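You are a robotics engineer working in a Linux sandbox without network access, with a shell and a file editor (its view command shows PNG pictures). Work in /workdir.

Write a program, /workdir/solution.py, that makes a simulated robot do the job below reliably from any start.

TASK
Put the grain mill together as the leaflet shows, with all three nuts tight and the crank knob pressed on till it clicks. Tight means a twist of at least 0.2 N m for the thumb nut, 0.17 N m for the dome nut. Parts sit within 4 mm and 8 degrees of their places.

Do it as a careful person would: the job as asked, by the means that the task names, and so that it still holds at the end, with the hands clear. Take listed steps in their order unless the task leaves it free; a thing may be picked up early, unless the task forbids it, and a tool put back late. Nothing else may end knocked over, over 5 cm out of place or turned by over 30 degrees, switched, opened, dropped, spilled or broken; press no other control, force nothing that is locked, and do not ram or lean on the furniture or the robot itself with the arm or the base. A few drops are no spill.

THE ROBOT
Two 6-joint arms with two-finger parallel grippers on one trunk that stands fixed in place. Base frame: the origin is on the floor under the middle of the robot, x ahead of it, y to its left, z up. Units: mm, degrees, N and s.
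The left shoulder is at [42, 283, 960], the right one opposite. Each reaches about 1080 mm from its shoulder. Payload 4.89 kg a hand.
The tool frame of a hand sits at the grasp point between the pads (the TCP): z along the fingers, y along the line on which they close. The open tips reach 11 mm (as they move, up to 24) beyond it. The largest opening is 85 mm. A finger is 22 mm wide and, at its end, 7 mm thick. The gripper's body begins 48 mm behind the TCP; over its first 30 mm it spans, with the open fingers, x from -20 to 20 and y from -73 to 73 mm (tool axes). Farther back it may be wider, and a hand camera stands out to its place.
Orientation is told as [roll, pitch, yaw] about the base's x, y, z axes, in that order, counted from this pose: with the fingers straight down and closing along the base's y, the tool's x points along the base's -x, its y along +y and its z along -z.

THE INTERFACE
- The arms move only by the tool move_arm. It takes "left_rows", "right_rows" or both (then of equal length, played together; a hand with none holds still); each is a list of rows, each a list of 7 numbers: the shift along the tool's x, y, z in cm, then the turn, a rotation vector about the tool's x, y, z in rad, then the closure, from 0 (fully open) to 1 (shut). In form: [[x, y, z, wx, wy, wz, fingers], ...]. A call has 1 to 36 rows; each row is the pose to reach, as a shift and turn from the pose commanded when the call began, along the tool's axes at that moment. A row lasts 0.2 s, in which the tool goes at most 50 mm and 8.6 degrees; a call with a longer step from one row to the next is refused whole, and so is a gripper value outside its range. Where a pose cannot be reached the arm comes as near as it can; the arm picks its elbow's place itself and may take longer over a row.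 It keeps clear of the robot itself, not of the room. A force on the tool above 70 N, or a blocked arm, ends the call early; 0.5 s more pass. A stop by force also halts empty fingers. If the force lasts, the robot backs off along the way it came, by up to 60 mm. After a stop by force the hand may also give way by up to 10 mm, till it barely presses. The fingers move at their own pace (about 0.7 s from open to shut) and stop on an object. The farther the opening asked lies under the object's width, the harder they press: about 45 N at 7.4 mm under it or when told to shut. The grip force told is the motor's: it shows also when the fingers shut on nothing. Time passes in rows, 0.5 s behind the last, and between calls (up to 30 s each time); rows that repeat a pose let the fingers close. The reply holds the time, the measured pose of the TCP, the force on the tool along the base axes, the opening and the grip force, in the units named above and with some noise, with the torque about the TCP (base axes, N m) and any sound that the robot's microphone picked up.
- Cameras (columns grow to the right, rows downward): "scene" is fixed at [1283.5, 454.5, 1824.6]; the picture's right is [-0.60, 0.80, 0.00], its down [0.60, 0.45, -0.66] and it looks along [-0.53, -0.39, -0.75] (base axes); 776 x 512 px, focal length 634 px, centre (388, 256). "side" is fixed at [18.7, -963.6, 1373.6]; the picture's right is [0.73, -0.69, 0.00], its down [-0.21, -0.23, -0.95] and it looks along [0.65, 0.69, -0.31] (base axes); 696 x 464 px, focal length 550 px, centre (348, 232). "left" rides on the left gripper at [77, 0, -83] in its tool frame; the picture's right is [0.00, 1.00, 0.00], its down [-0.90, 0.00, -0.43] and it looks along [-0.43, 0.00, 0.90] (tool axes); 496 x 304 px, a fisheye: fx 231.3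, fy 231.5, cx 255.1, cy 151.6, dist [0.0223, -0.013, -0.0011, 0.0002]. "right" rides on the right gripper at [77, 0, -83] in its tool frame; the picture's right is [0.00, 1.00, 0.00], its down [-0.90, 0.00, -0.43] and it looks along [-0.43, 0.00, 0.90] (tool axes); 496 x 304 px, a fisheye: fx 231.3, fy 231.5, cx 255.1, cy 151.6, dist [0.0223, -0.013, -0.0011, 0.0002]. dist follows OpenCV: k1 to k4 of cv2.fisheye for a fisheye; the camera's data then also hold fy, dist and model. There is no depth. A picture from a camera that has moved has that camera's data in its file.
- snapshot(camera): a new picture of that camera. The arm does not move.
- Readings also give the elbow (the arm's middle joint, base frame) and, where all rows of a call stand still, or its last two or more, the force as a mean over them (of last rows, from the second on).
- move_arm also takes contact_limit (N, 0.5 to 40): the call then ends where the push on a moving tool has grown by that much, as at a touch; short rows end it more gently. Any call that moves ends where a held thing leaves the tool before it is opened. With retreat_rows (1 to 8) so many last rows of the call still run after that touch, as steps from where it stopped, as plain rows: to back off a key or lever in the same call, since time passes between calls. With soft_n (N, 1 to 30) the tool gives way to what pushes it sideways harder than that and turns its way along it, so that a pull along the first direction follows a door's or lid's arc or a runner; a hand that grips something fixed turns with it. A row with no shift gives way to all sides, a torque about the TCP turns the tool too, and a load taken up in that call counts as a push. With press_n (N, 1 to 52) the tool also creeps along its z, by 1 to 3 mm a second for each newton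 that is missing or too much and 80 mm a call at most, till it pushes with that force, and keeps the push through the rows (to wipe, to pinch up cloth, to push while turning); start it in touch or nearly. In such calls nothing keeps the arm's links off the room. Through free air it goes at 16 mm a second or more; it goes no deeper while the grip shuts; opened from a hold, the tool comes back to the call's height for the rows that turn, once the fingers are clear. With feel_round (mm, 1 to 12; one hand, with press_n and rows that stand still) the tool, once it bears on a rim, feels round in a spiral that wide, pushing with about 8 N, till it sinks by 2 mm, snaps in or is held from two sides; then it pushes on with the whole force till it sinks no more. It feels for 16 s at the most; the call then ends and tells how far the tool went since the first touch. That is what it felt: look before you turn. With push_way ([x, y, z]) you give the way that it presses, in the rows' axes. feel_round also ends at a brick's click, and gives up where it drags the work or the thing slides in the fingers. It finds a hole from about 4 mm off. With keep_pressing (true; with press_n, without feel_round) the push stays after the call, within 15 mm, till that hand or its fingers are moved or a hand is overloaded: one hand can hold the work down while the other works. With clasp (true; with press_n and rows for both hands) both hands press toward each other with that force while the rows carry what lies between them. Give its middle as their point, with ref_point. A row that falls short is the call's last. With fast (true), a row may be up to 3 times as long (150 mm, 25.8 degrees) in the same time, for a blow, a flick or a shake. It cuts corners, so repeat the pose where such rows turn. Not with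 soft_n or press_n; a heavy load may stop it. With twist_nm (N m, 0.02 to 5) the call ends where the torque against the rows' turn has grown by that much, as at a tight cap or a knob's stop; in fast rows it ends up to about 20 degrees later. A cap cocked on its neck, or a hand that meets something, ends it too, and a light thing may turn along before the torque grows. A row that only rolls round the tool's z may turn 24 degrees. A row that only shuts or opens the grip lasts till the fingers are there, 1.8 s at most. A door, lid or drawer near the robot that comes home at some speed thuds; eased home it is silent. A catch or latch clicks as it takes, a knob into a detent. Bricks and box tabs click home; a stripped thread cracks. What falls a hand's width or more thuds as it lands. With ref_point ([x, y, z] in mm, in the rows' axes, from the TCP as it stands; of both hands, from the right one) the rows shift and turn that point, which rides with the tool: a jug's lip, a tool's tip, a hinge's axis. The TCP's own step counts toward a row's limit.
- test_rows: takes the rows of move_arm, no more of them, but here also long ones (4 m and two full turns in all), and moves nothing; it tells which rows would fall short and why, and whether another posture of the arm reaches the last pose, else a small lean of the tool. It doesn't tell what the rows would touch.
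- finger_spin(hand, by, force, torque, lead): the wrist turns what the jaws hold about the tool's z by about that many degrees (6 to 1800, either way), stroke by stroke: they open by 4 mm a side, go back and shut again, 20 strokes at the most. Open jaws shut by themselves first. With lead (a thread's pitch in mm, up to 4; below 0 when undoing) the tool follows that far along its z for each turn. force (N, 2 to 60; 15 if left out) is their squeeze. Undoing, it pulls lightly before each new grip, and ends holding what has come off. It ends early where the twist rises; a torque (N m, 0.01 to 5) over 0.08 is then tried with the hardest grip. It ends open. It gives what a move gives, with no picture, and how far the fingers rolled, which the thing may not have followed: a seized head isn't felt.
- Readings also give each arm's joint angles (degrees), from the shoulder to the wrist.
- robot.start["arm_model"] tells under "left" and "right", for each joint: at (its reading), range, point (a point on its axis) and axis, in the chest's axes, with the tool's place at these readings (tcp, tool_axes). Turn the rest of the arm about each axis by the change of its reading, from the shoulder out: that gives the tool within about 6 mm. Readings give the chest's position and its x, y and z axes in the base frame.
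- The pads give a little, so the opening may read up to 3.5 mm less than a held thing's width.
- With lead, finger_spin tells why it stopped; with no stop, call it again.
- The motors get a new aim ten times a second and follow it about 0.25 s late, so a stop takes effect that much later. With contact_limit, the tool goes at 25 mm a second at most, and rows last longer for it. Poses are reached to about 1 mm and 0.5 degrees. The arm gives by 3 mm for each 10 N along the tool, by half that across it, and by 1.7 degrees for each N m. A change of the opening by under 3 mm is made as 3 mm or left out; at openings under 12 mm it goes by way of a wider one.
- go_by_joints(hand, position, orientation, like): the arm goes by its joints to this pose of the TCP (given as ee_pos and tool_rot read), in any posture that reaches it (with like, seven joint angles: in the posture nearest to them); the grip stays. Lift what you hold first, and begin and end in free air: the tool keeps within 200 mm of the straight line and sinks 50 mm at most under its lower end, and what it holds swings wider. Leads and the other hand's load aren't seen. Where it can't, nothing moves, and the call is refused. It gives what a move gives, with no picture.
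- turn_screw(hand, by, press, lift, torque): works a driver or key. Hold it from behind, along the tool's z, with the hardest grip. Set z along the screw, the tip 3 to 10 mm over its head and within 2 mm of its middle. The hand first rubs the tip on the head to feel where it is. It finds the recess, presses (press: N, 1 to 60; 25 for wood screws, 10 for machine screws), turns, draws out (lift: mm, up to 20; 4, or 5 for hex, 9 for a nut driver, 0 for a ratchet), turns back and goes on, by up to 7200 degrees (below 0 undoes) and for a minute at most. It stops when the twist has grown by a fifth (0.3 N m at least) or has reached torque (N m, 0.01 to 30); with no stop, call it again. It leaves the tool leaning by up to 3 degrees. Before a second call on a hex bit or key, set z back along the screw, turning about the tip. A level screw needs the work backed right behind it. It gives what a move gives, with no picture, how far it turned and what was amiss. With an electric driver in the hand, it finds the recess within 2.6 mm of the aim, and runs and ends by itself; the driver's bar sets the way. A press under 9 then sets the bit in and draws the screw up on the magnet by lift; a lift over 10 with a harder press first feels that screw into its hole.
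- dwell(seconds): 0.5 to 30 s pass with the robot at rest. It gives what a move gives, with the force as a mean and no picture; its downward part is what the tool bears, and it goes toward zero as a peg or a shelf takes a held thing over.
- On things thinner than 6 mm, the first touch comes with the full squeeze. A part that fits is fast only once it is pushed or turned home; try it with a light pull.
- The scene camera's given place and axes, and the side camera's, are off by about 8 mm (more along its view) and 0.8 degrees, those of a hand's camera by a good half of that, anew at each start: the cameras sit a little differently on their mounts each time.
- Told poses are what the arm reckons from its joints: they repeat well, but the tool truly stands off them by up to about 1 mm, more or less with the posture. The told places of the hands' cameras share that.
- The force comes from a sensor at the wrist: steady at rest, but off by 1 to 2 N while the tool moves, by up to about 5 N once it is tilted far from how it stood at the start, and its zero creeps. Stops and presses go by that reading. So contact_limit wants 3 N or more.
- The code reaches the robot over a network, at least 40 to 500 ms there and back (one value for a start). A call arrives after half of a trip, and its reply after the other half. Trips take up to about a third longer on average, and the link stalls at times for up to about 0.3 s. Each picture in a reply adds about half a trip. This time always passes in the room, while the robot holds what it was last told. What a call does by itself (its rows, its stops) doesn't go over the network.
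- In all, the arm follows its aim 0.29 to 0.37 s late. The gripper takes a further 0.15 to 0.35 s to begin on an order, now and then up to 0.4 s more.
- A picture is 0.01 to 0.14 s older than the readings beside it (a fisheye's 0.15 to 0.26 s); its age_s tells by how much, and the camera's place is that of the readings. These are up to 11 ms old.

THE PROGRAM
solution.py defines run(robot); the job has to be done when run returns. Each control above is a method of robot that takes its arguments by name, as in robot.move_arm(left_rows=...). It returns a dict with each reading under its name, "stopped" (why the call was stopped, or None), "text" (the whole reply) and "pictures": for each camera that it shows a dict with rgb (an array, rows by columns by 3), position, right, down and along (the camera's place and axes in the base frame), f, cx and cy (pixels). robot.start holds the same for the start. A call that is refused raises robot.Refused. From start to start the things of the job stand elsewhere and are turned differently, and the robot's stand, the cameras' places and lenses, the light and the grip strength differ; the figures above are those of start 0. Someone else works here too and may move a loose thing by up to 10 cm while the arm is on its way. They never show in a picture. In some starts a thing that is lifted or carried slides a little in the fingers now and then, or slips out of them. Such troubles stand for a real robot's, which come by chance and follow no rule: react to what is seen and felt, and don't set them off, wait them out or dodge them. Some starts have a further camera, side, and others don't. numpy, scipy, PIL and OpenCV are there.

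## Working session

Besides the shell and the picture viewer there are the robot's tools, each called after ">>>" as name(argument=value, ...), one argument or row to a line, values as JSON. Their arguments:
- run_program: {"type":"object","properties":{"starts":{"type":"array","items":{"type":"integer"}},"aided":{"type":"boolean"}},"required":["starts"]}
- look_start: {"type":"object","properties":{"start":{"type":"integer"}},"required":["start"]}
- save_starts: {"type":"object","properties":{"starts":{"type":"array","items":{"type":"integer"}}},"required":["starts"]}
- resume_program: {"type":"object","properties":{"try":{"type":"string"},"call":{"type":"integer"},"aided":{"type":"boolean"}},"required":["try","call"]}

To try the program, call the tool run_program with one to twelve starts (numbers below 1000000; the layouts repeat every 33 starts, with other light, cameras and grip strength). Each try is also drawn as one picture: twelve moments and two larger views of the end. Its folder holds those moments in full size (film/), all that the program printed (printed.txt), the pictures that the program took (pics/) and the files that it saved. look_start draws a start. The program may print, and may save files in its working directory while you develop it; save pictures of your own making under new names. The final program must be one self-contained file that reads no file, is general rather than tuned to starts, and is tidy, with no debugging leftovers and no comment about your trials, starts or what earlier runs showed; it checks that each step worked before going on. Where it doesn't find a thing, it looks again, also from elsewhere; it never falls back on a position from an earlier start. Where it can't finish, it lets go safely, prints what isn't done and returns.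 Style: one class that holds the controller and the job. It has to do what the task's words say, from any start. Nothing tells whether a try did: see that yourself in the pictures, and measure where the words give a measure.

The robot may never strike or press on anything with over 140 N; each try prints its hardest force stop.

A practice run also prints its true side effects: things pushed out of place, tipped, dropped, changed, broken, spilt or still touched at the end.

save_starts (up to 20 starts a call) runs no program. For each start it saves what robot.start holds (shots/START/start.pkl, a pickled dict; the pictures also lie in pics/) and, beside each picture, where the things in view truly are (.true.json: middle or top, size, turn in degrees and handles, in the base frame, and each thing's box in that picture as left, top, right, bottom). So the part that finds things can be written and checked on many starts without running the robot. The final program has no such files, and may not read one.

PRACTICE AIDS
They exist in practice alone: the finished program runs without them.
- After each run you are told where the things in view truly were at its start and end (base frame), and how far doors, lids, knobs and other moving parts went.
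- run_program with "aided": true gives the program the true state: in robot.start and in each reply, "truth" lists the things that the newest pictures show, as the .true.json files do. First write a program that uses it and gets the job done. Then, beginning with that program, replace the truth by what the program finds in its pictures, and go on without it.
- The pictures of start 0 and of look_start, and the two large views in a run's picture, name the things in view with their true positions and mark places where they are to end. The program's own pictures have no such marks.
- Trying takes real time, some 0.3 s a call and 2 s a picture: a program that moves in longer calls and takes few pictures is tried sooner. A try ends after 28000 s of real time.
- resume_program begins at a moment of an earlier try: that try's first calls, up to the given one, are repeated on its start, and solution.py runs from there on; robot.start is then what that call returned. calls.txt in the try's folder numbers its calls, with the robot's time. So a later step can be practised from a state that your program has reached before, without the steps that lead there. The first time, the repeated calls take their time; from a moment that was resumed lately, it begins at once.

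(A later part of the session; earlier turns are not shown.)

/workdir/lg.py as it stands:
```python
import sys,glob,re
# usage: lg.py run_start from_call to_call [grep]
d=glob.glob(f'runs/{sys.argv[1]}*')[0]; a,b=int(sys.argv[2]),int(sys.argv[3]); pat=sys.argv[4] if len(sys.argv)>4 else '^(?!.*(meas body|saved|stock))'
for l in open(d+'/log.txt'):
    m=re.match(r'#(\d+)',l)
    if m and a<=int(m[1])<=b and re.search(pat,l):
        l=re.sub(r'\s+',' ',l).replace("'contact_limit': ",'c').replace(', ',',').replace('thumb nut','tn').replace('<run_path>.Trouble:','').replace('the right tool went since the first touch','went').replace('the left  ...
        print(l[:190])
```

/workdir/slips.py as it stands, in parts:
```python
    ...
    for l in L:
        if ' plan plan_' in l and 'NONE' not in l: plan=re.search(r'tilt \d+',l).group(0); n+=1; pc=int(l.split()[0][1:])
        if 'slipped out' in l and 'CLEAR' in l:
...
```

View /tmp/leaf.png

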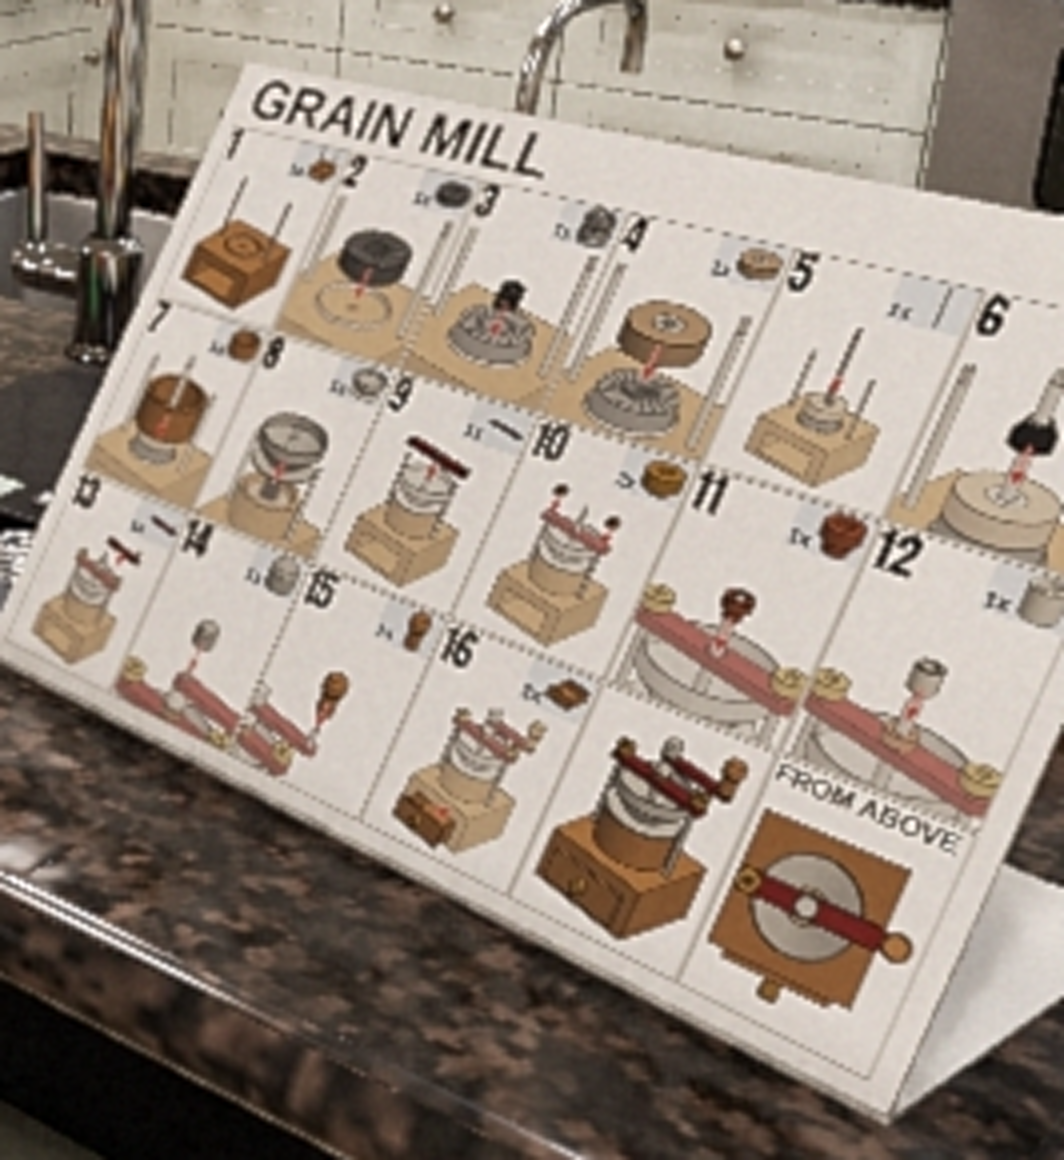

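>>> run_program(
  starts=[412,413,414,415,416,417,418,419,420,421,422,423],
  aided=false,
)

```text
start 412: the program ran to its end; ended at 1887 s after 707 calls; force stops 0; side effects: none; picture: runs/042_start412/film.png
truly, at the start (base frame, mm): mill body middle [705.0, -26.0, 1013.0], turned -96.0 degrees; bed stone middle [613.0, 314.0, 932.0], turned -148.0 degrees; mill spring middle [724.0, -278.0, 933.0], turned 85.0 degrees; runner stone middle [647.0, 528.0, 934.0], turned 84.0 degrees; mill spindle middle [779.0, 260.0, 1011.0], turned -88.0 degrees; feed cone middle [808.0, -228.0, 931.0], turned -117.0 degrees; stone casing middle [750.0, 380.0, 948.0], turned 91.0 degrees; grain hopper middle [802.0, 552.0, 948.0], turned 95.0 degrees; mill bridge middle [700.0, -163.0, 938.0], turned 0.0 degrees; bronze bushing middle [675.0, -290.0, 932.0], turned -90.0 degrees; nylon collar middle [774.0, -283.0, 933.0], turned -75.0 degrees; mill crank middle [690.0, -220.0, 948.0], turned 0.0 degrees; flour tray middle [723.0, 153.0, 946.0], turned -88.0 degrees; thumb nut middle [591.0, -243.0, 924.0], turned -165.0 degrees; thumb nut middle [625.0, -342.0, 930.0], turned -90.0 degrees; dome nut middle [615.0, -295.0, 933.0], turned 50.0 degrees
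truly, at the end (base frame, mm): mill body middle [679.0, -18.0, 1013.0], turned -89.0 degrees; bed stone middle [679.0, -18.0, 1000.0], turned 165.0 degrees; mill spring middle [678.0, -19.0, 1000.0], turned 56.0 degrees; runner stone middle [679.0, -19.0, 1021.0], turned -97.0 degrees; mill spindle middle [679.0, -19.0, 1062.0], turned 87.0 degrees; feed cone middle [679.0, -19.0, 1043.0], turned 131.0 degrees; stone casing middle [679.0, -19.0, 1015.0], turned 67.0 degrees; grain hopper middle [679.0, -19.0, 1061.0], turned 65.0 degrees; mill bridge middle [680.0, -19.0, 1095.0], turned 91.0 degrees; bronze bushing middle [679.0, -19.0, 1100.0], turned -104.0 degrees; nylon collar middle [679.0, -20.0, 1120.0], turned -58.0 degrees; mill crank middle [680.0, -65.0, 1145.0], turned -89.0 degrees; flour tray middle [653.0, -20.0, 948.0], turned -89.0 degrees; thumb nut middle [680.0, -80.0, 1107.0], turned 109.0 degrees; thumb nut middle [678.0, 43.0, 1107.0], turned -75.0 degrees; dome nut middle [679.0, -20.0, 1149.0], turned -110.0 degrees
The mill is put together.

start 413: the program ran to its end; ended at 1505 s after 604 calls; force stops 0; side effects: none; picture: runs/042_start413/film.png
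truly, at the start (base frame, mm): mill body middle [630.0, -72.0, 1013.0], turned 85.0 degrees; bed stone middle [557.0, 458.0, 933.0], turned -160.0 degrees; mill spring middle [731.0, -376.0, 933.0], turned -90.0 degrees; runner stone middle [561.0, 221.0, 934.0], turned 117.0 degrees; mill spindle middle [710.0, 205.0, 1011.0], turned -90.0 degrees; feed cone middle [749.0, -289.0, 934.0], turned 79.0 degrees; stone casing middle [695.0, 325.0, 948.0], turned -87.0 degrees; grain hopper middle [732.0, 469.0, 950.0], turned -90.0 degrees; mill bridge middle [657.0, -198.0, 938.0], turned 0.0 degrees; bronze bushing middle [631.0, -325.0, 932.0], turned -90.0 degrees; nylon collar middle [631.0, -375.0, 933.0], turned -90.0 degrees; mill crank middle [647.0, -255.0, 948.0], turned 0.0 degrees; flour tray middle [651.0, 100.0, 946.0], turned -90.0 degrees; thumb nut middle [581.0, -320.0, 930.0], turned -90.0 degrees; thumb nut middle [581.0, -377.0, 930.0], turned -90.0 degrees; dome nut middle [672.0, -370.0, 933.0], turned -75.0 degrees
truly, at the end (base frame, mm): mill body middle [628.0, -53.0, 1013.0], turned -90.0 degrees; bed stone middle [628.0, -52.0, 1000.0], turned 142.0 degrees; mill spring middle [628.0, -53.0, 1000.0], turned -114.0 degrees; runner stone middle [627.0, -52.0, 1021.0], turned -9.0 degrees; mill spindle middle [627.0, -53.0, 1061.0], turned 175.0 degrees; feed cone middle [627.0, -52.0, 1043.0], turned 26.0 degrees; stone casing middle [628.0, -53.0, 1015.0], turned -124.0 degrees; grain hopper middle [628.0, -53.0, 1061.0], turned -147.0 degrees; mill bridge middle [628.0, -53.0, 1095.0], turned 90.0 degrees; bronze bushing middle [627.0, -53.0, 1100.0], turned -45.0 degrees; nylon collar middle [627.0, -53.0, 1120.0], turned -45.0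 degrees; mill crank middle [626.0, -98.0, 1145.0], turned -91.0 degrees; flour tray middle [601.0, -54.0, 948.0], turned -90.0 degrees; thumb nut middle [628.0, -115.0, 1107.0], turned -71.0 degrees; thumb nut middle [627.0, 9.0, 1107.0], turned -135.0 degrees; dome nut middle [627.0, -53.0, 1149.0], turned 150.0 degrees
The mill is put together.

start 414: the program ran to its end; ended at 1465 s after 576 calls; force stops 0; side effects: none; picture: runs/042_start414/film.png
truly, at the start (base frame, mm): mill body middle [664.0, -24.0, 1013.0], turned -95.0 degrees; bed stone middle [573.0, 489.0, 933.0], turned 91.0 degrees; mill spring middle [675.0, -344.0, 933.0], turned 153.0 degrees; runner stone middle [561.0, 361.0, 934.0], turned 30.0 degrees; mill spindle middle [710.0, 253.0, 1011.0], turned -91.0 degrees; feed cone middle [743.0, -253.0, 934.0], turned 131.0 degrees; stone casing middle [693.0, 353.0, 948.0], turned -91.0 degrees; grain hopper middle [694.0, 483.0, 951.0], turned -91.0 degrees; mill bridge middle [650.0, -163.0, 938.0], turned 0.0 degrees; bronze bushing middle [604.0, -323.0, 932.0], turned 154.0 degrees; nylon collar middle [773.0, -318.0, 925.0], turned -87.0 degrees; mill crank middle [640.0, -220.0, 948.0], turned 0.0 degrees; flour tray middle [650.0, 148.0, 946.0], turned -91.0 degrees; thumb nut middle [542.0, -253.0, 926.0], turned -44.0 degrees; thumb nut middle [544.0, -368.0, 926.0], turned 131.0 degrees; dome nut middle [538.0, -179.0, 929.0], turned -125.0 degrees
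truly, at the end (base frame, mm): mill body middle [664.0, -25.0, 1013.0], turned -95.0 degrees; bed stone middle [665.0, -25.0, 1000.0], turned 41.0 degrees; mill spring middle [664.0, -26.0, 1000.0], turned 166.0 degrees; runner stone middle [664.0, -26.0, 1021.0], turned -14.0 degrees; mill spindle middle [664.0, -26.0, 1062.0], turned -100.0 degrees; feed cone middle [664.0, -26.0, 1043.0], turned 151.0 degrees; stone casing middle [665.0, -26.0, 1015.0], turned -133.0 degrees; grain hopper middle [665.0, -26.0, 1061.0], turned -144.0 degrees; mill bridge middle [665.0, -26.0, 1095.0], turned 85.0 degrees; bronze bushing middle [664.0, -27.0, 1100.0], turned -171.0 degrees; nylon collar middle [664.0, -27.0, 1120.0], turned 117.0 degrees; mill crank middle [660.0, -72.0, 1145.0], turned -96.0 degrees; flour tray middle [638.0, -24.0, 948.0], turned -95.0 degrees; thumb nut middle [670.0, 36.0, 1107.0], turned -2.0 degrees; thumb nut middle [658.0, -87.0, 1107.0], turned -165.0 degrees; dome nut middle [664.0, -28.0, 1149.0], turned 173.0 degrees
The mill is put together.

start 415: the program ran to its end; ended at 1822 s after 631 calls; force stops 0; side effects: none; picture: runs/042_start415/film.png
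truly, at the start (base frame, mm): mill body middle [641.0, -94.0, 1013.0], turned 90.0 degrees; bed stone middle [578.0, 410.0, 933.0], turned 22.0 degrees; mill spring middle [731.0, -369.0, 933.0], turned 27.0 degrees; runner stone middle [578.0, 263.0, 934.0], turned -126.0 degrees; mill spindle middle [710.0, 205.0, 1011.0], turned -90.0 degrees; feed cone middle [740.0, -305.0, 934.0], turned 160.0 degrees; stone casing middle [726.0, 300.0, 948.0], turned 101.0 degrees; grain hopper middle [692.0, 435.0, 951.0], turned -90.0 degrees; mill bridge middle [650.0, -213.0, 938.0], turned 0.0 degrees; bronze bushing middle [614.0, -311.0, 932.0], turned 70.0 degrees; nylon collar middle [625.0, -390.0, 933.0], turned -90.0 degrees; mill crank middle [640.0, -270.0, 948.0], turned 0.0 degrees; flour tray middle [706.0, 84.0, 946.0], turned -73.0 degrees; thumb nut middle [543.0, -321.0, 927.0], turned -66.0 degrees; thumb nut middle [575.0, -392.0, 930.0], turned -90.0 degrees; dome nut middle [675.0, -390.0, 933.0], turned -90.0 degrees
truly, at the end (base frame, mm): mill body middle [638.0, -71.0, 1013.0], turned -89.0 degrees; bed stone middle [638.0, -72.0, 1000.0], turned -25.0 degrees; mill spring middle [638.0, -72.0, 1000.0], turned 23.0 degrees; runner stone middle [638.0, -71.0, 1021.0], turned 83.0 degrees; mill spindle middle [638.0, -72.0, 1061.0], turned 86.0 degrees; feed cone middle [638.0, -71.0, 1043.0], turned -164.0 degrees; stone casing middle [639.0, -72.0, 1015.0], turned 72.0 degrees; grain hopper middle [639.0, -72.0, 1061.0], turned -134.0 degrees; mill bridge middle [639.0, -72.0, 1095.0], turned -89.0 degrees; bronze bushing middle [638.0, -72.0, 1100.0], turned 77.0 degrees; nylon collar middle [638.0, -72.0, 1120.0], turned -45.0 degrees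; mill crank middle [638.0, -118.0, 1145.0], turned -90.0 degrees; flour tray middle [612.0, -73.0, 948.0], turned -89.0 degrees; thumb nut middle [640.0, -133.0, 1107.0], turned 163.0 degrees; thumb nut middle [637.0, -9.0, 1107.0], turned -68.0 degrees; dome nut middle [638.0, -73.0, 1149.0], turned 115.0 degrees
The mill is put together.

start 416: the program ran to its end; ended at 1464 s after 557 calls; force stops 0; side effects: none; picture: runs/042_start416/film.png
truly, at the start (base frame, mm): mill body middle [649.0, 31.0, 1013.0], turned -82.0 degrees; bed stone middle [553.0, 485.0, 933.0], turned 91.0 degrees; mill spring middle [725.0, -290.0, 933.0], turned -90.0 degrees; runner stone middle [526.0, 344.0, 926.0], turned 4.0 degrees; mill spindle middle [707.0, 331.0, 1011.0], turned -91.0 degrees; feed cone middle [725.0, -240.0, 934.0], turned -90.0 degrees; stone casing middle [724.0, 434.0, 948.0], turned 6.0 degrees; grain hopper middle [694.0, 561.0, 951.0], turned -91.0 degrees; mill bridge middle [650.0, -113.0, 938.0], turned 0.0 degrees; bronze bushing middle [742.0, -166.0, 932.0], turned 61.0 degrees; nylon collar middle [625.0, -290.0, 933.0], turned -90.0 degrees; mill crank middle [647.0, -155.0, 948.0], turned 177.0 degrees; flour tray middle [684.0, 229.0, 946.0], turned -119.0 degrees; thumb nut middle [607.0, -208.0, 930.0], turned 143.0 degrees; thumb nut middle [544.0, -277.0, 927.0], turned 77.0 degrees; dome nut middle [551.0, -197.0, 933.0], turned 176.0 degrees
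truly, at the end (base frame, mm): mill body middle [647.0, 30.0, 1013.0], turned -81.0 degrees; bed stone middle [647.0, 30.0, 1000.0], turned 45.0 degrees; mill spring middle [647.0, 30.0, 1000.0], turned -113.0 degrees; runner stone middle [647.0, 30.0, 1021.0], turned 1.0 degrees; mill spindle middle [647.0, 30.0, 1062.0], turned -84.0 degrees; feed cone middle [647.0, 30.0, 1043.0], turned 112.0 degrees; stone casing middle [646.0, 30.0, 1015.0], turned -14.0 degrees; grain hopper middle [646.0, 30.0, 1061.0], turned -131.0 degrees; mill bridge middle [647.0, 30.0, 1095.0], turned 99.0 degrees; bronze bushing middle [647.0, 29.0, 1100.0], turned 84.0 degrees; nylon collar middle [646.0, 29.0, 1120.0], turned -42.0 degrees; mill crank middle [654.0, -16.0, 1145.0], turned -81.0 degrees; flour tray middle [620.0, 27.0, 948.0], turned -81.0 degrees; thumb nut middle [657.0, -31.0, 1107.0], turned 112.0 degrees; thumb nut middle [637.0, 92.0, 1107.0], turned 6.0 degrees; dome nut middle [647.0, 28.0, 1149.0], turned -171.0 degrees
The mill is put together.

start 417: the program ran to its end; ended at 1407 s after 573 calls; force stops 0; side effects: none; picture: runs/042_start417/film.png
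truly, at the start (base frame, mm): mill body middle [673.0, -62.0, 1013.0], turned -89.0 degrees; bed stone middle [792.0, 499.0, 931.0], turned 126.0 degrees; mill spring middle [775.0, -390.0, 933.0], turned -90.0 degrees; runner stone middle [609.0, 215.0, 934.0], turned 104.0 degrees; mill spindle middle [760.0, 205.0, 1011.0], turned -90.0 degrees; feed cone middle [808.0, -291.0, 931.0], turned 16.0 degrees; stone casing middle [778.0, 353.0, 948.0], turned -100.0 degrees; grain hopper middle [663.0, 497.0, 951.0], turned -6.0 degrees; mill bridge middle [700.0, -213.0, 938.0], turned 0.0 degrees; bronze bushing middle [675.0, -340.0, 932.0], turned -90.0 degrees; nylon collar middle [824.0, -217.0, 925.0], turned 93.0 degrees; mill crank middle [708.0, -272.0, 948.0], turned 6.0 degrees; flour tray middle [701.0, 100.0, 946.0], turned -90.0 degrees; thumb nut middle [621.0, -381.0, 930.0], turned 125.0 degrees; thumb nut middle [594.0, -183.0, 924.0], turned -176.0 degrees; dome nut middle [615.0, -275.0, 933.0], turned 72.0 degrees
truly, at the end (base frame, mm): mill body middle [709.0, -61.0, 1013.0], turned -90.0 degrees; bed stone middle [709.0, -60.0, 1000.0], turned 45.0 degrees; runner stone middle [709.0, -61.0, 1021.0], turned -9.0 degrees; mill spindle middle [709.0, -61.0, 1061.0], turned 175.0 degrees; feed cone middle [709.0, -60.0, 1043.0], turned -54.0 degrees; stone casing middle [709.0, -60.0, 1015.0], turned -124.0 degrees; grain hopper middle [709.0, -59.0, 1061.0], turned -63.0 degrees; mill bridge middle [709.0, -61.0, 1095.0], turned 90.0 degrees; bronze bushing middle [709.0, -61.0, 1100.0], turned -45.0 degrees; nylon collar middle [709.0, -61.0, 1120.0], turned -36.0 degrees; mill crank middle [708.0, -107.0, 1145.0], turned -91.0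 degrees; flour tray middle [682.0, -62.0, 948.0], turned -90.0 degrees; thumb nut middle [709.0, -123.0, 1107.0], turned 121.0 degrees; thumb nut middle [709.0, 1.0, 1107.0], turned 133.0 degrees; dome nut middle [709.0, -62.0, 1149.0], turned -66.0 degrees; crank knob middle [707.0, -152.0, 1161.0], turned 90.0 degrees
The mill is put together.

start 418: the program ran to its end; ended at 2225 s after 757 calls; force stops 0; side effects: none; picture: runs/042_start418/film.png
truly, at the start (base frame, mm): mill body middle [618.0, 54.0, 1013.0], turned -92.0 degrees; bed stone middle [548.0, 580.0, 932.0], turned 139.0 degrees; mill spring middle [725.0, -240.0, 933.0], turned -90.0 degrees; runner stone middle [596.0, 427.0, 934.0], turned 27.0 degrees; mill spindle middle [706.0, 344.0, 1011.0], turned -92.0 degrees; feed cone middle [759.0, -195.0, 931.0], turned 105.0 degrees; stone casing middle [729.0, 423.0, 948.0], turned -97.0 degrees; grain hopper middle [694.0, 574.0, 951.0], turned -92.0 degrees; mill bridge middle [650.0, -63.0, 938.0], turned 0.0 degrees; bronze bushing middle [540.0, -88.0, 925.0], turned 118.0 degrees; nylon collar middle [632.0, -211.0, 933.0], turned -1.0 degrees; mill crank middle [640.0, -120.0, 948.0], turned 0.0 degrees; flour tray middle [675.0, 232.0, 946.0], turned -81.0 degrees; thumb nut middle [558.0, -190.0, 930.0], turned -79.0 degrees; thumb nut middle [575.0, -242.0, 930.0], turned -90.0 degrees; dome nut middle [675.0, -240.0, 933.0], turned -90.0 degrees
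truly, at the end (base frame, mm): mill body middle [617.0, 75.0, 1013.0], turned -91.0 degrees; bed stone middle [617.0, 75.0, 1000.0], turned 100.0 degrees; mill spring middle [618.0, 75.0, 1000.0], turned -17.0 degrees; runner stone middle [618.0, 75.0, 1021.0], turned -16.0 degrees; mill spindle middle [618.0, 75.0, 1061.0], turned -106.0 degrees; feed cone middle [618.0, 75.0, 1043.0], turned 74.0 degrees; stone casing middle [618.0, 75.0, 1015.0], turned -120.0 degrees; grain hopper middle [618.0, 75.0, 1061.0], turned -143.0 degrees; mill bridge middle [618.0, 74.0, 1095.0], turned 89.0 degrees; bronze bushing middle [165.0, 12.0, 55.0], turned -103.0 degrees; nylon collar middle [632.0, -211.0, 933.0], turned -1.0 degrees; mill crank middle [640.0, -120.0, 948.0], turned 0.0 degrees; flour tray middle [675.0, 232.0, 946.0], turned -81.0 degrees; thumb nut middle [616.0, 13.0, 1107.0], turned -99.0 degrees; thumb nut middle [619.0, 137.0, 1107.0], turned -80.0 degrees; dome nut middle [691.0, -226.0, 933.0], turned -90.0 degrees
the dome nut slipped out of the fingers
the grip on the knob missed
the grip on the knob missed
the casing slipped out of the fingers
the bushing slipped out of the fingers
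the bushing was not found
the bushing was not found
the bushing was not found
the bushing was not found
the bushing was not found
Not done: fit the bushing; fit the collar; fit the crank; tighten the dome nut; press the knob on; set the crank; slide the tray in; check the crank

start 419: the program ran to its end; ended at 1520 s after 612 calls; force stops 0; side effects: none; picture: runs/042_start419/film.png
truly, at the start (base frame, mm): mill body middle [636.0, -34.0, 1013.0], turned -88.0 degrees; bed stone middle [702.0, 501.0, 933.0], turned -178.0 degrees; mill spring middle [761.0, -237.0, 929.0], turned -134.0 degrees; runner stone middle [547.0, 260.0, 932.0], turned -163.0 degrees; mill spindle middle [716.0, 252.0, 1011.0], turned -88.0 degrees; feed cone middle [739.0, -345.0, 934.0], turned 106.0 degrees; stone casing middle [713.0, 365.0, 948.0], turned -28.0 degrees; grain hopper middle [599.0, 540.0, 951.0], turned -178.0 degrees; mill bridge middle [650.0, -163.0, 938.0], turned 0.0 degrees; bronze bushing middle [759.0, -147.0, 925.0], turned -71.0 degrees; nylon collar middle [625.0, -340.0, 933.0], turned -90.0 degrees; mill crank middle [640.0, -220.0, 948.0], turned 0.0 degrees; flour tray middle [649.0, 136.0, 946.0], turned 88.0 degrees; thumb nut middle [575.0, -285.0, 930.0], turned -90.0 degrees; thumb nut middle [553.0, -360.0, 930.0], turned -84.0 degrees; dome nut middle [684.0, -327.0, 933.0], turned 83.0 degrees
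truly, at the end (base frame, mm): mill body middle [632.0, -24.0, 1013.0], turned -90.0 degrees; bed stone middle [632.0, -24.0, 1000.0], turned 132.0 degrees; mill spring middle [631.0, -24.0, 1000.0], turned 174.0 degrees; runner stone middle [632.0, -24.0, 1021.0], turned 82.0 degrees; mill spindle middle [632.0, -24.0, 1062.0], turned 175.0 degrees; feed cone middle [632.0, -24.0, 1043.0], turned 137.0 degrees; stone casing middle [631.0, -24.0, 1015.0], turned -57.0 degrees; grain hopper middle [631.0, -25.0, 1061.0], turned 120.0 degrees; mill bridge middle [632.0, -24.0, 1095.0], turned -90.0 degrees; bronze bushing middle [632.0, -24.0, 1100.0], turned -15.0 degrees; nylon collar middle [631.0, -24.0, 1120.0], turned -64.0 degrees; mill crank middle [631.0, -70.0, 1145.0], turned -91.0 degrees; flour tray middle [605.0, -23.0, 948.0], turned -90.0 degrees; thumb nut middle [632.0, 38.0, 1107.0], turned -76.0 degrees; thumb nut middle [632.0, -86.0, 1107.0], turned -99.0 degrees; dome nut middle [631.0, -25.0, 1149.0], turned -21.0 degrees
the casing slipped out of the fingers
The mill is put together.

start 420: the program ran to its end; ended at 1748 s after 601 calls; force stops 0; side effects: none; picture: runs/042_start420/film.png
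truly, at the start (base frame, mm): mill body middle [661.0, -65.0, 1013.0], turned -80.0 degrees; bed stone middle [571.0, 371.0, 933.0], turned 71.0 degrees; mill spring middle [714.0, -383.0, 933.0], turned -91.0 degrees; runner stone middle [595.0, 269.0, 934.0], turned -91.0 degrees; mill spindle middle [712.0, 223.0, 1011.0], turned -91.0 degrees; feed cone middle [680.0, -319.0, 934.0], turned -163.0 degrees; stone casing middle [696.0, 323.0, 948.0], turned -91.0 degrees; grain hopper middle [704.0, 485.0, 951.0], turned 172.0 degrees; mill bridge middle [643.0, -204.0, 938.0], turned -1.0 degrees; bronze bushing middle [653.0, -266.0, 932.0], turned 39.0 degrees; nylon collar middle [586.0, -239.0, 933.0], turned -4.0 degrees; mill crank middle [556.0, -283.0, 941.0], turned -1.0 degrees; flour tray middle [652.0, 119.0, 946.0], turned -91.0 degrees; thumb nut middle [610.0, -367.0, 930.0], turned -73.0 degrees; thumb nut middle [564.0, -382.0, 930.0], turned -91.0 degrees; dome nut middle [664.0, -382.0, 933.0], turned -91.0 degrees
truly, at the end (base frame, mm): mill body middle [660.0, -58.0, 1013.0], turned -90.0 degrees; bed stone middle [660.0, -59.0, 1000.0], turned 31.0 degrees; mill spring middle [659.0, -59.0, 1000.0], turned -69.0 degrees; runner stone middle [659.0, -58.0, 1021.0], turned -7.0 degrees; mill spindle middle [659.0, -58.0, 1062.0], turned -4.0 degrees; feed cone middle [659.0, -58.0, 1043.0], turned -7.0 degrees; stone casing middle [659.0, -59.0, 1015.0], turned -110.0 degrees; grain hopper middle [658.0, -59.0, 1061.0], turned 129.0 degrees; mill bridge middle [660.0, -59.0, 1095.0], turned 90.0 degrees; bronze bushing middle [659.0, -58.0, 1100.0], turned 45.0 degrees; nylon collar middle [659.0, -58.0, 1120.0], turned -15.0 degrees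; mill crank middle [658.0, -104.0, 1145.0], turned -90.0 degrees; flour tray middle [633.0, -59.0, 948.0], turned -90.0 degrees; thumb nut middle [660.0, -120.0, 1107.0], turned -72.0 degrees; thumb nut middle [659.0, 4.0, 1107.0], turned -88.0 degrees; dome nut middle [659.0, -59.0, 1149.0], turned 5.0 degrees
The mill is put together.

start 421: the program ran to its end; ended at 1584 s after 637 calls; force stops 0; side effects: none; picture: runs/042_start421/film.png
truly, at the start (base frame, mm): mill body middle [673.0, -24.0, 1013.0], turned -93.0 degrees; bed stone middle [636.0, 492.0, 933.0], turned -92.0 degrees; mill spring middle [779.0, -335.0, 933.0], turned -91.0 degrees; runner stone middle [615.0, 267.0, 934.0], turned -153.0 degrees; mill spindle middle [760.0, 255.0, 1011.0], turned -90.0 degrees; feed cone middle [779.0, -285.0, 934.0], turned -91.0 degrees; stone casing middle [781.0, 349.0, 948.0], turned -83.0 degrees; grain hopper middle [767.0, 479.0, 951.0], turned -171.0 degrees; mill bridge middle [706.0, -157.0, 938.0], turned -1.0 degrees; bronze bushing middle [735.0, -245.0, 932.0], turned 128.0 degrees; nylon collar middle [663.0, -290.0, 933.0], turned -79.0 degrees; mill crank middle [638.0, -218.0, 944.0], turned -174.0 degrees; flour tray middle [718.0, 138.0, 946.0], turned 100.0 degrees; thumb nut middle [597.0, -291.0, 927.0], turned 75.0 degrees; thumb nut middle [629.0, -335.0, 930.0], turned -91.0 degrees; dome nut middle [733.0, -306.0, 933.0], turned -142.0 degrees
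truly, at the end (base frame, mm): mill body middle [675.0, -14.0, 1013.0], turned -90.0 degrees; bed stone middle [675.0, -14.0, 1000.0], turned -142.0 degrees; mill spring middle [675.0, -15.0, 1000.0], turned -101.0 degrees; runner stone middle [674.0, -14.0, 1021.0], turned -9.0 degrees; mill spindle middle [674.0, -14.0, 1061.0], turned 85.0 degrees; feed cone middle [674.0, -14.0, 1043.0], turned 148.0 degrees; stone casing middle [675.0, -14.0, 1015.0], turned -117.0 degrees; grain hopper middle [675.0, -15.0, 1061.0], turned 138.0 degrees; mill bridge middle [675.0, -14.0, 1095.0], turned 90.0 degrees; bronze bushing middle [674.0, -14.0, 1100.0], turned 166.0 degrees; nylon collar middle [674.0, -14.0, 1120.0], turned -51.0 degrees; mill crank middle [673.0, -60.0, 1145.0], turned -91.0 degrees; flour tray middle [648.0, -13.0, 948.0], turned -90.0 degrees; thumb nut middle [675.0, -76.0, 1107.0], turned -70.0 degrees; thumb nut middle [675.0, 48.0, 1107.0], turned -79.0 degrees; dome nut middle [674.0, -15.0, 1149.0], turned -12.0 degrees
the grip on the second thumb nut missed
the crank slipped out of the fingers
the crank slipped out of the fingers
The mill is put together.

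start 422: the program ran to its end; ended at 1956 s after 792 calls; force stops 0; side effects: none; picture: runs/042_start422/film.png
truly, at the start (base frame, mm): mill body middle [669.0, -30.0, 1013.0], turned -80.0 degrees; bed stone middle [568.0, 484.0, 933.0], turned 61.0 degrees; mill spring middle [725.0, -340.0, 933.0], turned -90.0 degrees; runner stone middle [580.0, 371.0, 934.0], turned 163.0 degrees; mill spindle middle [710.0, 255.0, 1011.0], turned -90.0 degrees; feed cone middle [746.0, -267.0, 934.0], turned 136.0 degrees; stone casing middle [706.0, 352.0, 948.0], turned -168.0 degrees; grain hopper middle [708.0, 520.0, 951.0], turned -158.0 degrees; mill bridge middle [650.0, -163.0, 938.0], turned 0.0 degrees; bronze bushing middle [625.0, -290.0, 932.0], turned -90.0 degrees; nylon collar middle [625.0, -340.0, 933.0], turned -90.0 degrees; mill crank middle [640.0, -220.0, 948.0], turned 0.0 degrees; flour tray middle [651.0, 150.0, 946.0], turned -90.0 degrees; thumb nut middle [544.0, -245.0, 927.0], turned 176.0 degrees; thumb nut middle [540.0, -319.0, 926.0], turned 76.0 degrees; dome nut middle [666.0, -337.0, 933.0], turned -172.0 degrees
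truly, at the end (base frame, mm): mill body middle [669.0, -22.0, 1013.0], turned -89.0 degrees; bed stone middle [669.0, -23.0, 1000.0], turned 13.0 degrees; mill spring middle [668.0, -22.0, 1000.0], turned -131.0 degrees; runner stone middle [669.0, -22.0, 1021.0], turned -7.0 degrees; mill spindle middle [669.0, -23.0, 1062.0], turned 87.0 degrees; feed cone middle [670.0, -22.0, 1043.0], turned 82.0 degrees; stone casing middle [669.0, -22.0, 1015.0], turned -128.0 degrees; grain hopper middle [668.0, -23.0, 1061.0], turned 154.0 degrees; mill bridge middle [670.0, -22.0, 1095.0], turned -89.0 degrees; bronze bushing middle [669.0, -23.0, 1100.0], turned -163.0 degrees; nylon collar middle [669.0, -23.0, 1120.0], turned -84.0 degrees; mill crank middle [669.0, -69.0, 1145.0], turned -90.0 degrees; flour tray middle [643.0, -24.0, 948.0], turned -89.0 degrees; thumb nut middle [668.0, 40.0, 1107.0], turned -153.0 degrees; thumb nut middle [671.0, -84.0, 1107.0], turned -53.0 degrees; dome nut middle [669.0, -24.0, 1149.0], turned 10.0 degrees
the runner stone slipped out of the fingers
the casing slipped out of the fingers
the bushing slipped out of the fingers
the knob slipped out of the fingers
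the grip on the knob missed
the grip on the knob missed
The mill is put together.

start 423: the program ran to its end; ended at 1633 s after 682 calls; force stops 0; side effects: none; picture: runs/042_start423/film.png
truly, at the start (base frame, mm): mill body middle [692.0, -74.0, 1013.0], turned -97.0 degrees; bed stone middle [602.0, 450.0, 933.0], turned -155.0 degrees; mill spring middle [629.0, -389.0, 933.0], turned -166.0 degrees; runner stone middle [612.0, 297.0, 934.0], turned -41.0 degrees; mill spindle middle [760.0, 205.0, 1011.0], turned -90.0 degrees; feed cone middle [793.0, -368.0, 934.0], turned 153.0 degrees; stone casing middle [742.0, 305.0, 948.0], turned -90.0 degrees; grain hopper middle [742.0, 435.0, 951.0], turned -90.0 degrees; mill bridge middle [713.0, -205.0, 938.0], turned -2.0 degrees; bronze bushing middle [592.0, -233.0, 925.0], turned 114.0 degrees; nylon collar middle [677.0, -356.0, 933.0], turned -80.0 degrees; mill crank middle [815.0, -274.0, 944.0], turned 165.0 degrees; flour tray middle [648.0, 132.0, 946.0], turned -99.0 degrees; thumb nut middle [642.0, -311.0, 930.0], turned 170.0 degrees; thumb nut middle [732.0, -374.0, 930.0], turned 77.0 degrees; dome nut middle [690.0, -304.0, 933.0], turned 90.0 degrees
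truly, at the end (base frame, mm): mill body middle [693.0, -63.0, 1013.0], turned -90.0 degrees; bed stone middle [693.0, -63.0, 1000.0], turned 161.0 degrees; mill spring middle [693.0, -63.0, 1000.0], turned -148.0 degrees; runner stone middle [692.0, -64.0, 1021.0], turned -9.0 degrees; mill spindle middle [693.0, -64.0, 1062.0], turned -94.0 degrees; feed cone middle [692.0, -64.0, 1043.0], turned -109.0 degrees; stone casing middle [693.0, -64.0, 1015.0], turned -111.0 degrees; grain hopper middle [693.0, -65.0, 1061.0], turned -130.0 degrees; mill bridge middle [693.0, -64.0, 1095.0], turned -90.0 degrees; bronze bushing middle [693.0, -65.0, 1100.0], turned -165.0 degrees; nylon collar middle [692.0, -65.0, 1120.0], turned -58.0 degrees; mill crank middle [692.0, -111.0, 1145.0], turned -91.0 degrees; flour tray middle [666.0, -64.0, 948.0], turned -90.0 degrees; thumb nut middle [693.0, -1.0, 1107.0], turned 173.0 degrees; thumb nut middle [693.0, -125.0, 1107.0], turned 58.0 degrees; dome nut middle [693.0, -66.0, 1149.0], turned 96.0 degrees
the spring slipped out of the fingers
The mill is put together.
```

```bash
cd /workdir && for s in 412 413 414 415 416 417 418 419 420 421 422 423; do echo "--- $s"; grep -E 'felt|!!!!|SLID|HUNT|NOT THERE|REFUSED|False [0-9]|NONE|BUG|heard|caught False' runs/042_start$s/log.txt | sed -E 's/ +/ /g; s/\[[-0-9., ]*\]//g; s/\{.*\}//; s/F +Mz.*q -?[0-9]+//; s/thumb nut/T/; s/ t[0-9]+//; s/<run_path>.Trouble: the//; s/CLEAR//; s/plan plan_//' | cut -c1-60 | tr '\n' ';'; echo; done
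```

```text
--- 412
#163 gauge SLID   0.32 ;#165 gauge SLID   0.45 ;#185 gauge SLID   0.38 ;#325 felt second T 0.34;#352 felt first T 0.25;#362 felt first T 0.34;#393 HUNT bushing 0 ;#401 confirm bushing False 4 0.34 ;#428 HUNT bushing 1 ;#432 confirm bushing False 2 0.36 ;#459 HUNT bushing 2 ;#540 caught False 7.7 of 8 dF ;#593 felt dome nut 0.23;#606 step NONE;#645 l    heard: snap;#706 !!!!  NoneType: None ;
--- 413
#336 felt second T 0.2;#346 felt second T 0.27;#374 felt first T 0.26;#499 felt dome nut 0.22;#509 felt dome nut 0.27;#544 l    heard: snap;#603 !!!!  NoneType: None ;
--- 414
#302 felt second T 0.21;#312 felt second T 0.25;#322 felt second T 0.26;#348 felt first T 0.27;#481 felt dome nut 0.26;#518 l    heard: snap;#575 !!!!  NoneType: None ;
--- 415
#155 NOT THERE;#159 confirm feed cone False 2 0.05 ;#167 HUNT feed cone 0 ;#224 gauge SLID   0.43 ;#253 gauge SLID   0.46 ;#361 felt second T 0.25;#371 felt second T 0.32;#396 felt first T 0.26;#520 felt dome nut 0.25;#556 l    heard: snap;#630 !!!!  NoneType: None ;
--- 416
#143 gauge SLID   0.34 ;#147 gauge SLID   0.42 ;#168 gauge SLID   0.48 ;#308 felt second T 0.29;#335 felt first T 0.36;#460 felt dome nut 0.24;#498 r    heard: snap;#556 !!!!  NoneType: None ;
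--- 417
#324 felt second T 0.26;#352 felt first T 0.27;#478 felt dome nut 0.27;#513 l    heard: snap;#572 !!!!  NoneType: None ;
--- 418
#61 gauge SLID   0.54 ;#138 step NONE;#154 step NONE;#163 !!!!   dome nut slipped out of the fingers ;#168 step NONE;#172 step NONE;#179 !!!!   grip on the knob missed ;#184 step NONE;#188 step NONE;#195 !!!!   grip on the knob missed ;#200 step NONE;#232 !!!!   casing slipped out of the fingers ;#241 HUNT casing 0 ;#251 gauge SLID   0.43 ;#273 gauge SLID   0.53 ;#415 felt second T 0.3;#440 felt first T 0.3;#454 !!!!   bushing slipped out of the fingers ;#455 r    heard: thud, thud;#463 HUNT bushing 0 ;#467 confirm bushing False 2 0.13 ;#479 HUNT bushing 1 ;#487 confirm bushing False 4 0.09 ;#514 HUNT bushing 2 ;#523 confirm bushing False 4 0.12 ;#523 !!!!   bushing was not found ;#532 HUNT bushing 0 ;#540 confirm bushing False 4 0.12 ;#552 HUNT bushing 1 ;#560 confirm bushing False 4 0.08 ;#587 HUNT bushing 2 ;#596 confirm bushing False 4 0.12 ;#596 !!!!   bushing was not found ;#605 HUNT bushing 0 ;#613 confirm bushing False 4 0.11 ;#625 HUNT bushing 1 ;#652 HUNT bushing 2 ;#652 !!!!   bushing was not found ;#661 HUNT bushing 0 ;#665 confirm bushing False 2 0.17 ;#677 HUNT bushing 1 ;#681 confirm bushing False 2 0.08 ;#708 HUNT bushing 2 ;#708 !!!!   bushing was not found ;#717 HUNT bushing 0 ;#729 HUNT bushing 1 ;#756 HUNT bushing 2 ;#756 !!!!   bushing was not found ;#757 !!!!  NoneType: None ;
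--- 419
#164 !!!!   casing slipped out of the fingers ;#173 HUNT casing 0 ;#205 gauge SLID   0.34 ;#209 gauge SLID   0.47 ;#342 felt second T 0.33;#373 felt first T 0.28;#457 gauge SLID   0.35 ;#463 caught False 7.8 of 8 dF ;#512 felt dome nut 0.24;#550 l    heard: snap;#611 !!!!  NoneType: None ;
--- 420
#161 gauge SLID   0.31 ;#183 gauge SLID   0.45 ;#322 felt second T 0.18;#335 felt second T 0.27;#364 felt first T 0.25;#374 felt first T 0.26;#497 felt dome nut 0.24;#535 l    heard: snap;#570 gauge SLID   0.39 ;#600 !!!!  NoneType: None ;
--- 421
#184 gauge SLID   0.45 ;#278 !!!!   grip on the second T missed ;#283 confirm second T False 2 0.03 ;#291 HUNT second T 0 ;#345 felt second T 0.26;#373 felt first T 0.26;#426 !!!!   crank slipped out of the fingers ;#435 HUNT crank 0 ;#445 r    STOP 5 (right hand): the held thing left the tool ;#445 !!!!   crank slipped out of the fingers ;#454 HUNT crank 0 ;#536 felt dome nut 0.23;#558 gauge SLID   0.28 ;#577 l    heard: snap;#636 !!!!  NoneType: None ;
--- 422
#60 gauge SLID   0.57 ;#100 !!!!   runner stone slipped out of the fingers ;#109 HUNT runner stone 0 ;#184 gauge SLID   0.49 ;#185 !!!!   casing slipped out of the fingers ;#194 HUNT casing 0 ;#206 HUNT casing 1 ;#217 gauge SLID   0.41 ;#241 gauge SLID   0.49 ;#346 caught False 5.3 of 5.0 dF ;#385 felt second T 0.28;#411 felt first T 0.25;#421 felt first T 0.27;#430 step NONE;#452 !!!!   bushing slipped out of the fingers ;#461 HUNT bushing 0 ;#465 step NONE;#595 felt dome nut 0.23;#608 confirm knob False 2 0.03 ;#616 HUNT knob 0 ;#626 r    STOP 8 (right hand): the held thing left the tool ;#626 !!!!   knob slipped out of the fingers ;#635 HUNT knob 0 ;#647 HUNT knob 1 ;#651 step NONE;#655 step NONE;#662 !!!!   grip on the knob missed ;#667 step NONE;#671 step NONE;#678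 !!!!   grip on the knob missed ;#683 step NONE;#687 step NONE;#726 l    heard: snap;#791 !!!!  NoneType: None ;
--- 423
#79 !!!!   spring slipped out of the fingers ;#88 HUNT spring 0 ;#184 gauge SLID   0.37 ;#222 gauge SLID   0.42 ;#270 gauge SLID   0.43 ;#276 caught False 4.7 of 5.0 dF ;#365 felt second T 0.21;#377 felt second T 0.25;#390 felt second T 0.24;#403 felt second T 0.23;#428 felt first T 0.25;#438 felt first T 0.27;#509 confirm dome nut False 2 0.17 ;#517 HUNT dome nut 0 ;#530 gauge SLID   0.35 ;#577 felt dome nut 0.22;#587 felt dome nut 0.25;#622 l    heard: snap;#681 !!!!  NoneType: None ;
```

```bash
cd /workdir && python3 lg.py 042_start418 15 200 | grep -v "meas\|saved" | cut -c1-170 | head -120
```

```text
#27 t80 == 1 find_front cpu 76 rss 251 
#30 t119 == 2 site_mill cpu 76 rss 255 
#32 t127 l {c8} [-69.7,-4.2,182.0] F [1.3,-1.2,0.9] Mz -0.02 op 31.5 0.1 q -56 
#32 t127 r {c8} [69.7,-3.6,181.5] F [0.7,-0.7,-0.3] Mz 0.05 op 31.5 0.0 q -43 
#36 t132 hang [[0.0,0.0,0.0],[0.0,0.0,0.0]] 0s 
#39 t136 hang [[0.0,0.0,0.0],[0.0,0.0,0.0]] 0s 
#47 t157 == 3 mount_part bed stone cpu 77 rss 208 
#52 t172 confirm bed stone True 2 0.44 
#54 t178 plan plan_step left -2.9 cost 2.0 play 15 tilt 17 drop 0 
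#55 t182 l {c8} [-500.2,-71.2,31.1] F [0.2,1.8,0.7] Mz -0.05 op 84.5 0.1 q -38 
#59 t193 gauge [0.4,-0.0,0.3] [0.1,-0.6,-0.0] 0.43 
#61 t198 gauge SLID [-0.0,-0.1,5.8] [0.2,-1.1,0.0] 0.54 
#63 t205 l {c5} [0.5,-0.1,72.7] F [-0.6,0.4,-0.8] Mz 0.01 op 68.5 35.1 q -25 STOP 16 (left) 
#68 t219 == 4 mount_part spring cpu 80 rss 208 
#73 t236 confirm spring True 2 0.42 
#75 t245 plan plan_step right -7.0 cost 1.0 play 14 tilt 15 drop 11.5 
#76 t249 r {c8} [318.6,110.8,45.0] F [0.5,0.3,-0.4] Mz 0.02 op 37.2 0.0 q -37 
#80 t260 gauge [-0.0,-0.1,-0.0] [0.1,-0.2,0.0] 0.45 
#82 t264 gauge [0.0,0.0,0.0] [-0.1,0.1,-0.0] 0.40 
#83 t270 r {c5} [-0.3,0.3,85.0] F [-0.3,0.3,-1.3] Mz 0.02 op 23.2 39.0 q -83 
#89 t284 == 5 mount_part runner stone cpu 85 rss 208 
#94 t301 confirm runner stone True 2 0.56 
#96 t307 plan plan_step left -2.6 cost 2.0 play 15 tilt 0 drop 0 
#97 t311 l {c8} [-347.3,-18.9,33.6] F [-0.3,0.8,-0.4] Mz 0.02 op 85.2 0.0 q -19 
#101 t321 gauge [0.2,-0.1,0.2] [0.3,-0.6,-0.0] 0.38 
#103 t326 gauge [0.3,-0.1,0.2] [0.3,-0.3,-0.0] 0.34 
#104 t331 l {c5} [0.2,0.3,95.6] F [0.2,0.9,-1.9] Mz 0.01 op 69.2 38.5 q -25 STOP 15 (left) 
#109 t344 spin runner stone 75.0 
#109 t344 == 6 mount_part spindle cpu 88 rss 208 
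#113 t353 confirm spindle True 2 0.19 
#115 t358 plan plan_step left -0.1 cost 0.0 play 24 tilt 0 drop 0 
#116 t362 l {c8} [-263.8,91.7,161.1] F [0.7,0.7,0.2] Mz 0.01 op 34.0 0.1 q -7 
#120 t371 gauge [-0.0,-0.1,-0.0] [0.2,-0.1,0.0] 0.39 
#122 t375 gauge [-0.0,-0.2,-0.0] [0.4,-0.3,0.0] 0.46 
#123 t385 l {c5} [-0.3,1.2,58.3] F [-0.2,1.0,0.2] Mz 0.02 op 10.0 39.2 q 5 
#124 t386 l {c5} [-0.2,1.1,58.3] F [-0.2,1.1,1.1] Mz 0.02 op 10.0 39.0 q 5 STOP 4 (left) 
#133 t405 == 7 mount_part feed cone cpu 91 rss 208 
#138 t421 confirm feed cone True 2 0.42 
#138 t421 plan plan_step NONE 
#142 t438 confirm dome nut True 2 0.32 
#144 t446 plan plan_move right -7.8 cost 1.0 play 14 tilt 15 drop 0 
#145 t450 r {c8} [316.7,60.9,37.9] F [0.3,0.8,-0.8] Mz 0.03 op 37.2 0.0 q -50 
#149 t463 r {c5} [304.9,74.7,8.7] F [0.2,0.0,0.7] Mz 0.02 op 24.0 39.1 q -49 STOP 25 (right) 
#154 t475 confirm feed cone True 2 0.44 
#154 t475 plan plan_step NONE 
#158 t490 confirm dome nut True 2 0.34 
#160 t496 plan plan_move right -8.2 cost 1.0 play 14 tilt 15 drop 0 
#161 t500 r {c8} [302.9,77.4,38.2] F [0.9,0.1,-0.2] Mz 0.01 op 37.2 0.1 q -36 
#163 t504 r {} [303.0,77.3,71.2] F [0.3,0.0,-0.6] Mz 0.01 op 0.0 29.0 q -36 STOP 6 (right hand): the held thing left the tool 
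#163 t504 !!!! CLEAR  the dome nut slipped out of the fingers 
#168 t519 confirm feed cone True 2 0.43 
#168 t519 plan plan_step NONE 
#172 t530 confirm feed cone True 2 0.45 
#172 t530 plan plan_step NONE 
#176 t541 confirm knob True 2 0.43 
#178 t546 plan plan_move right -27.4 cost 6.5 play 7 tilt 18 drop 0 
#179 t550 r {c8} [244.5,145.8,36.9] F [-0.8,0.8,0.1] Mz -0.06 op 28.0 0.4 q 108 STOP 11 (right) 
#179 t550 !!!! CLEAR  the grip on the knob missed 
#184 t565 confirm feed cone True 2 0.43 
#184 t565 plan plan_step NONE 
#188 t576 confirm feed cone True 2 0.44 
#188 t576 plan plan_step NONE 
#192 t589 confirm knob True 2 0.46 
#194 t596 plan plan_move right -29.5 cost 6.5 play 7 tilt 16 drop 0 
#195 t600 r {c8} [242.4,145.8,36.4] F [-0.6,0.5,0.2] Mz -0.04 op 28.0 0.2 q -70 STOP 11 (right) 
#195 t600 !!!! CLEAR  the grip on the knob missed 
#200 t616 confirm feed cone True 2 0.42 
#200 t616 plan plan_step NONE 
```

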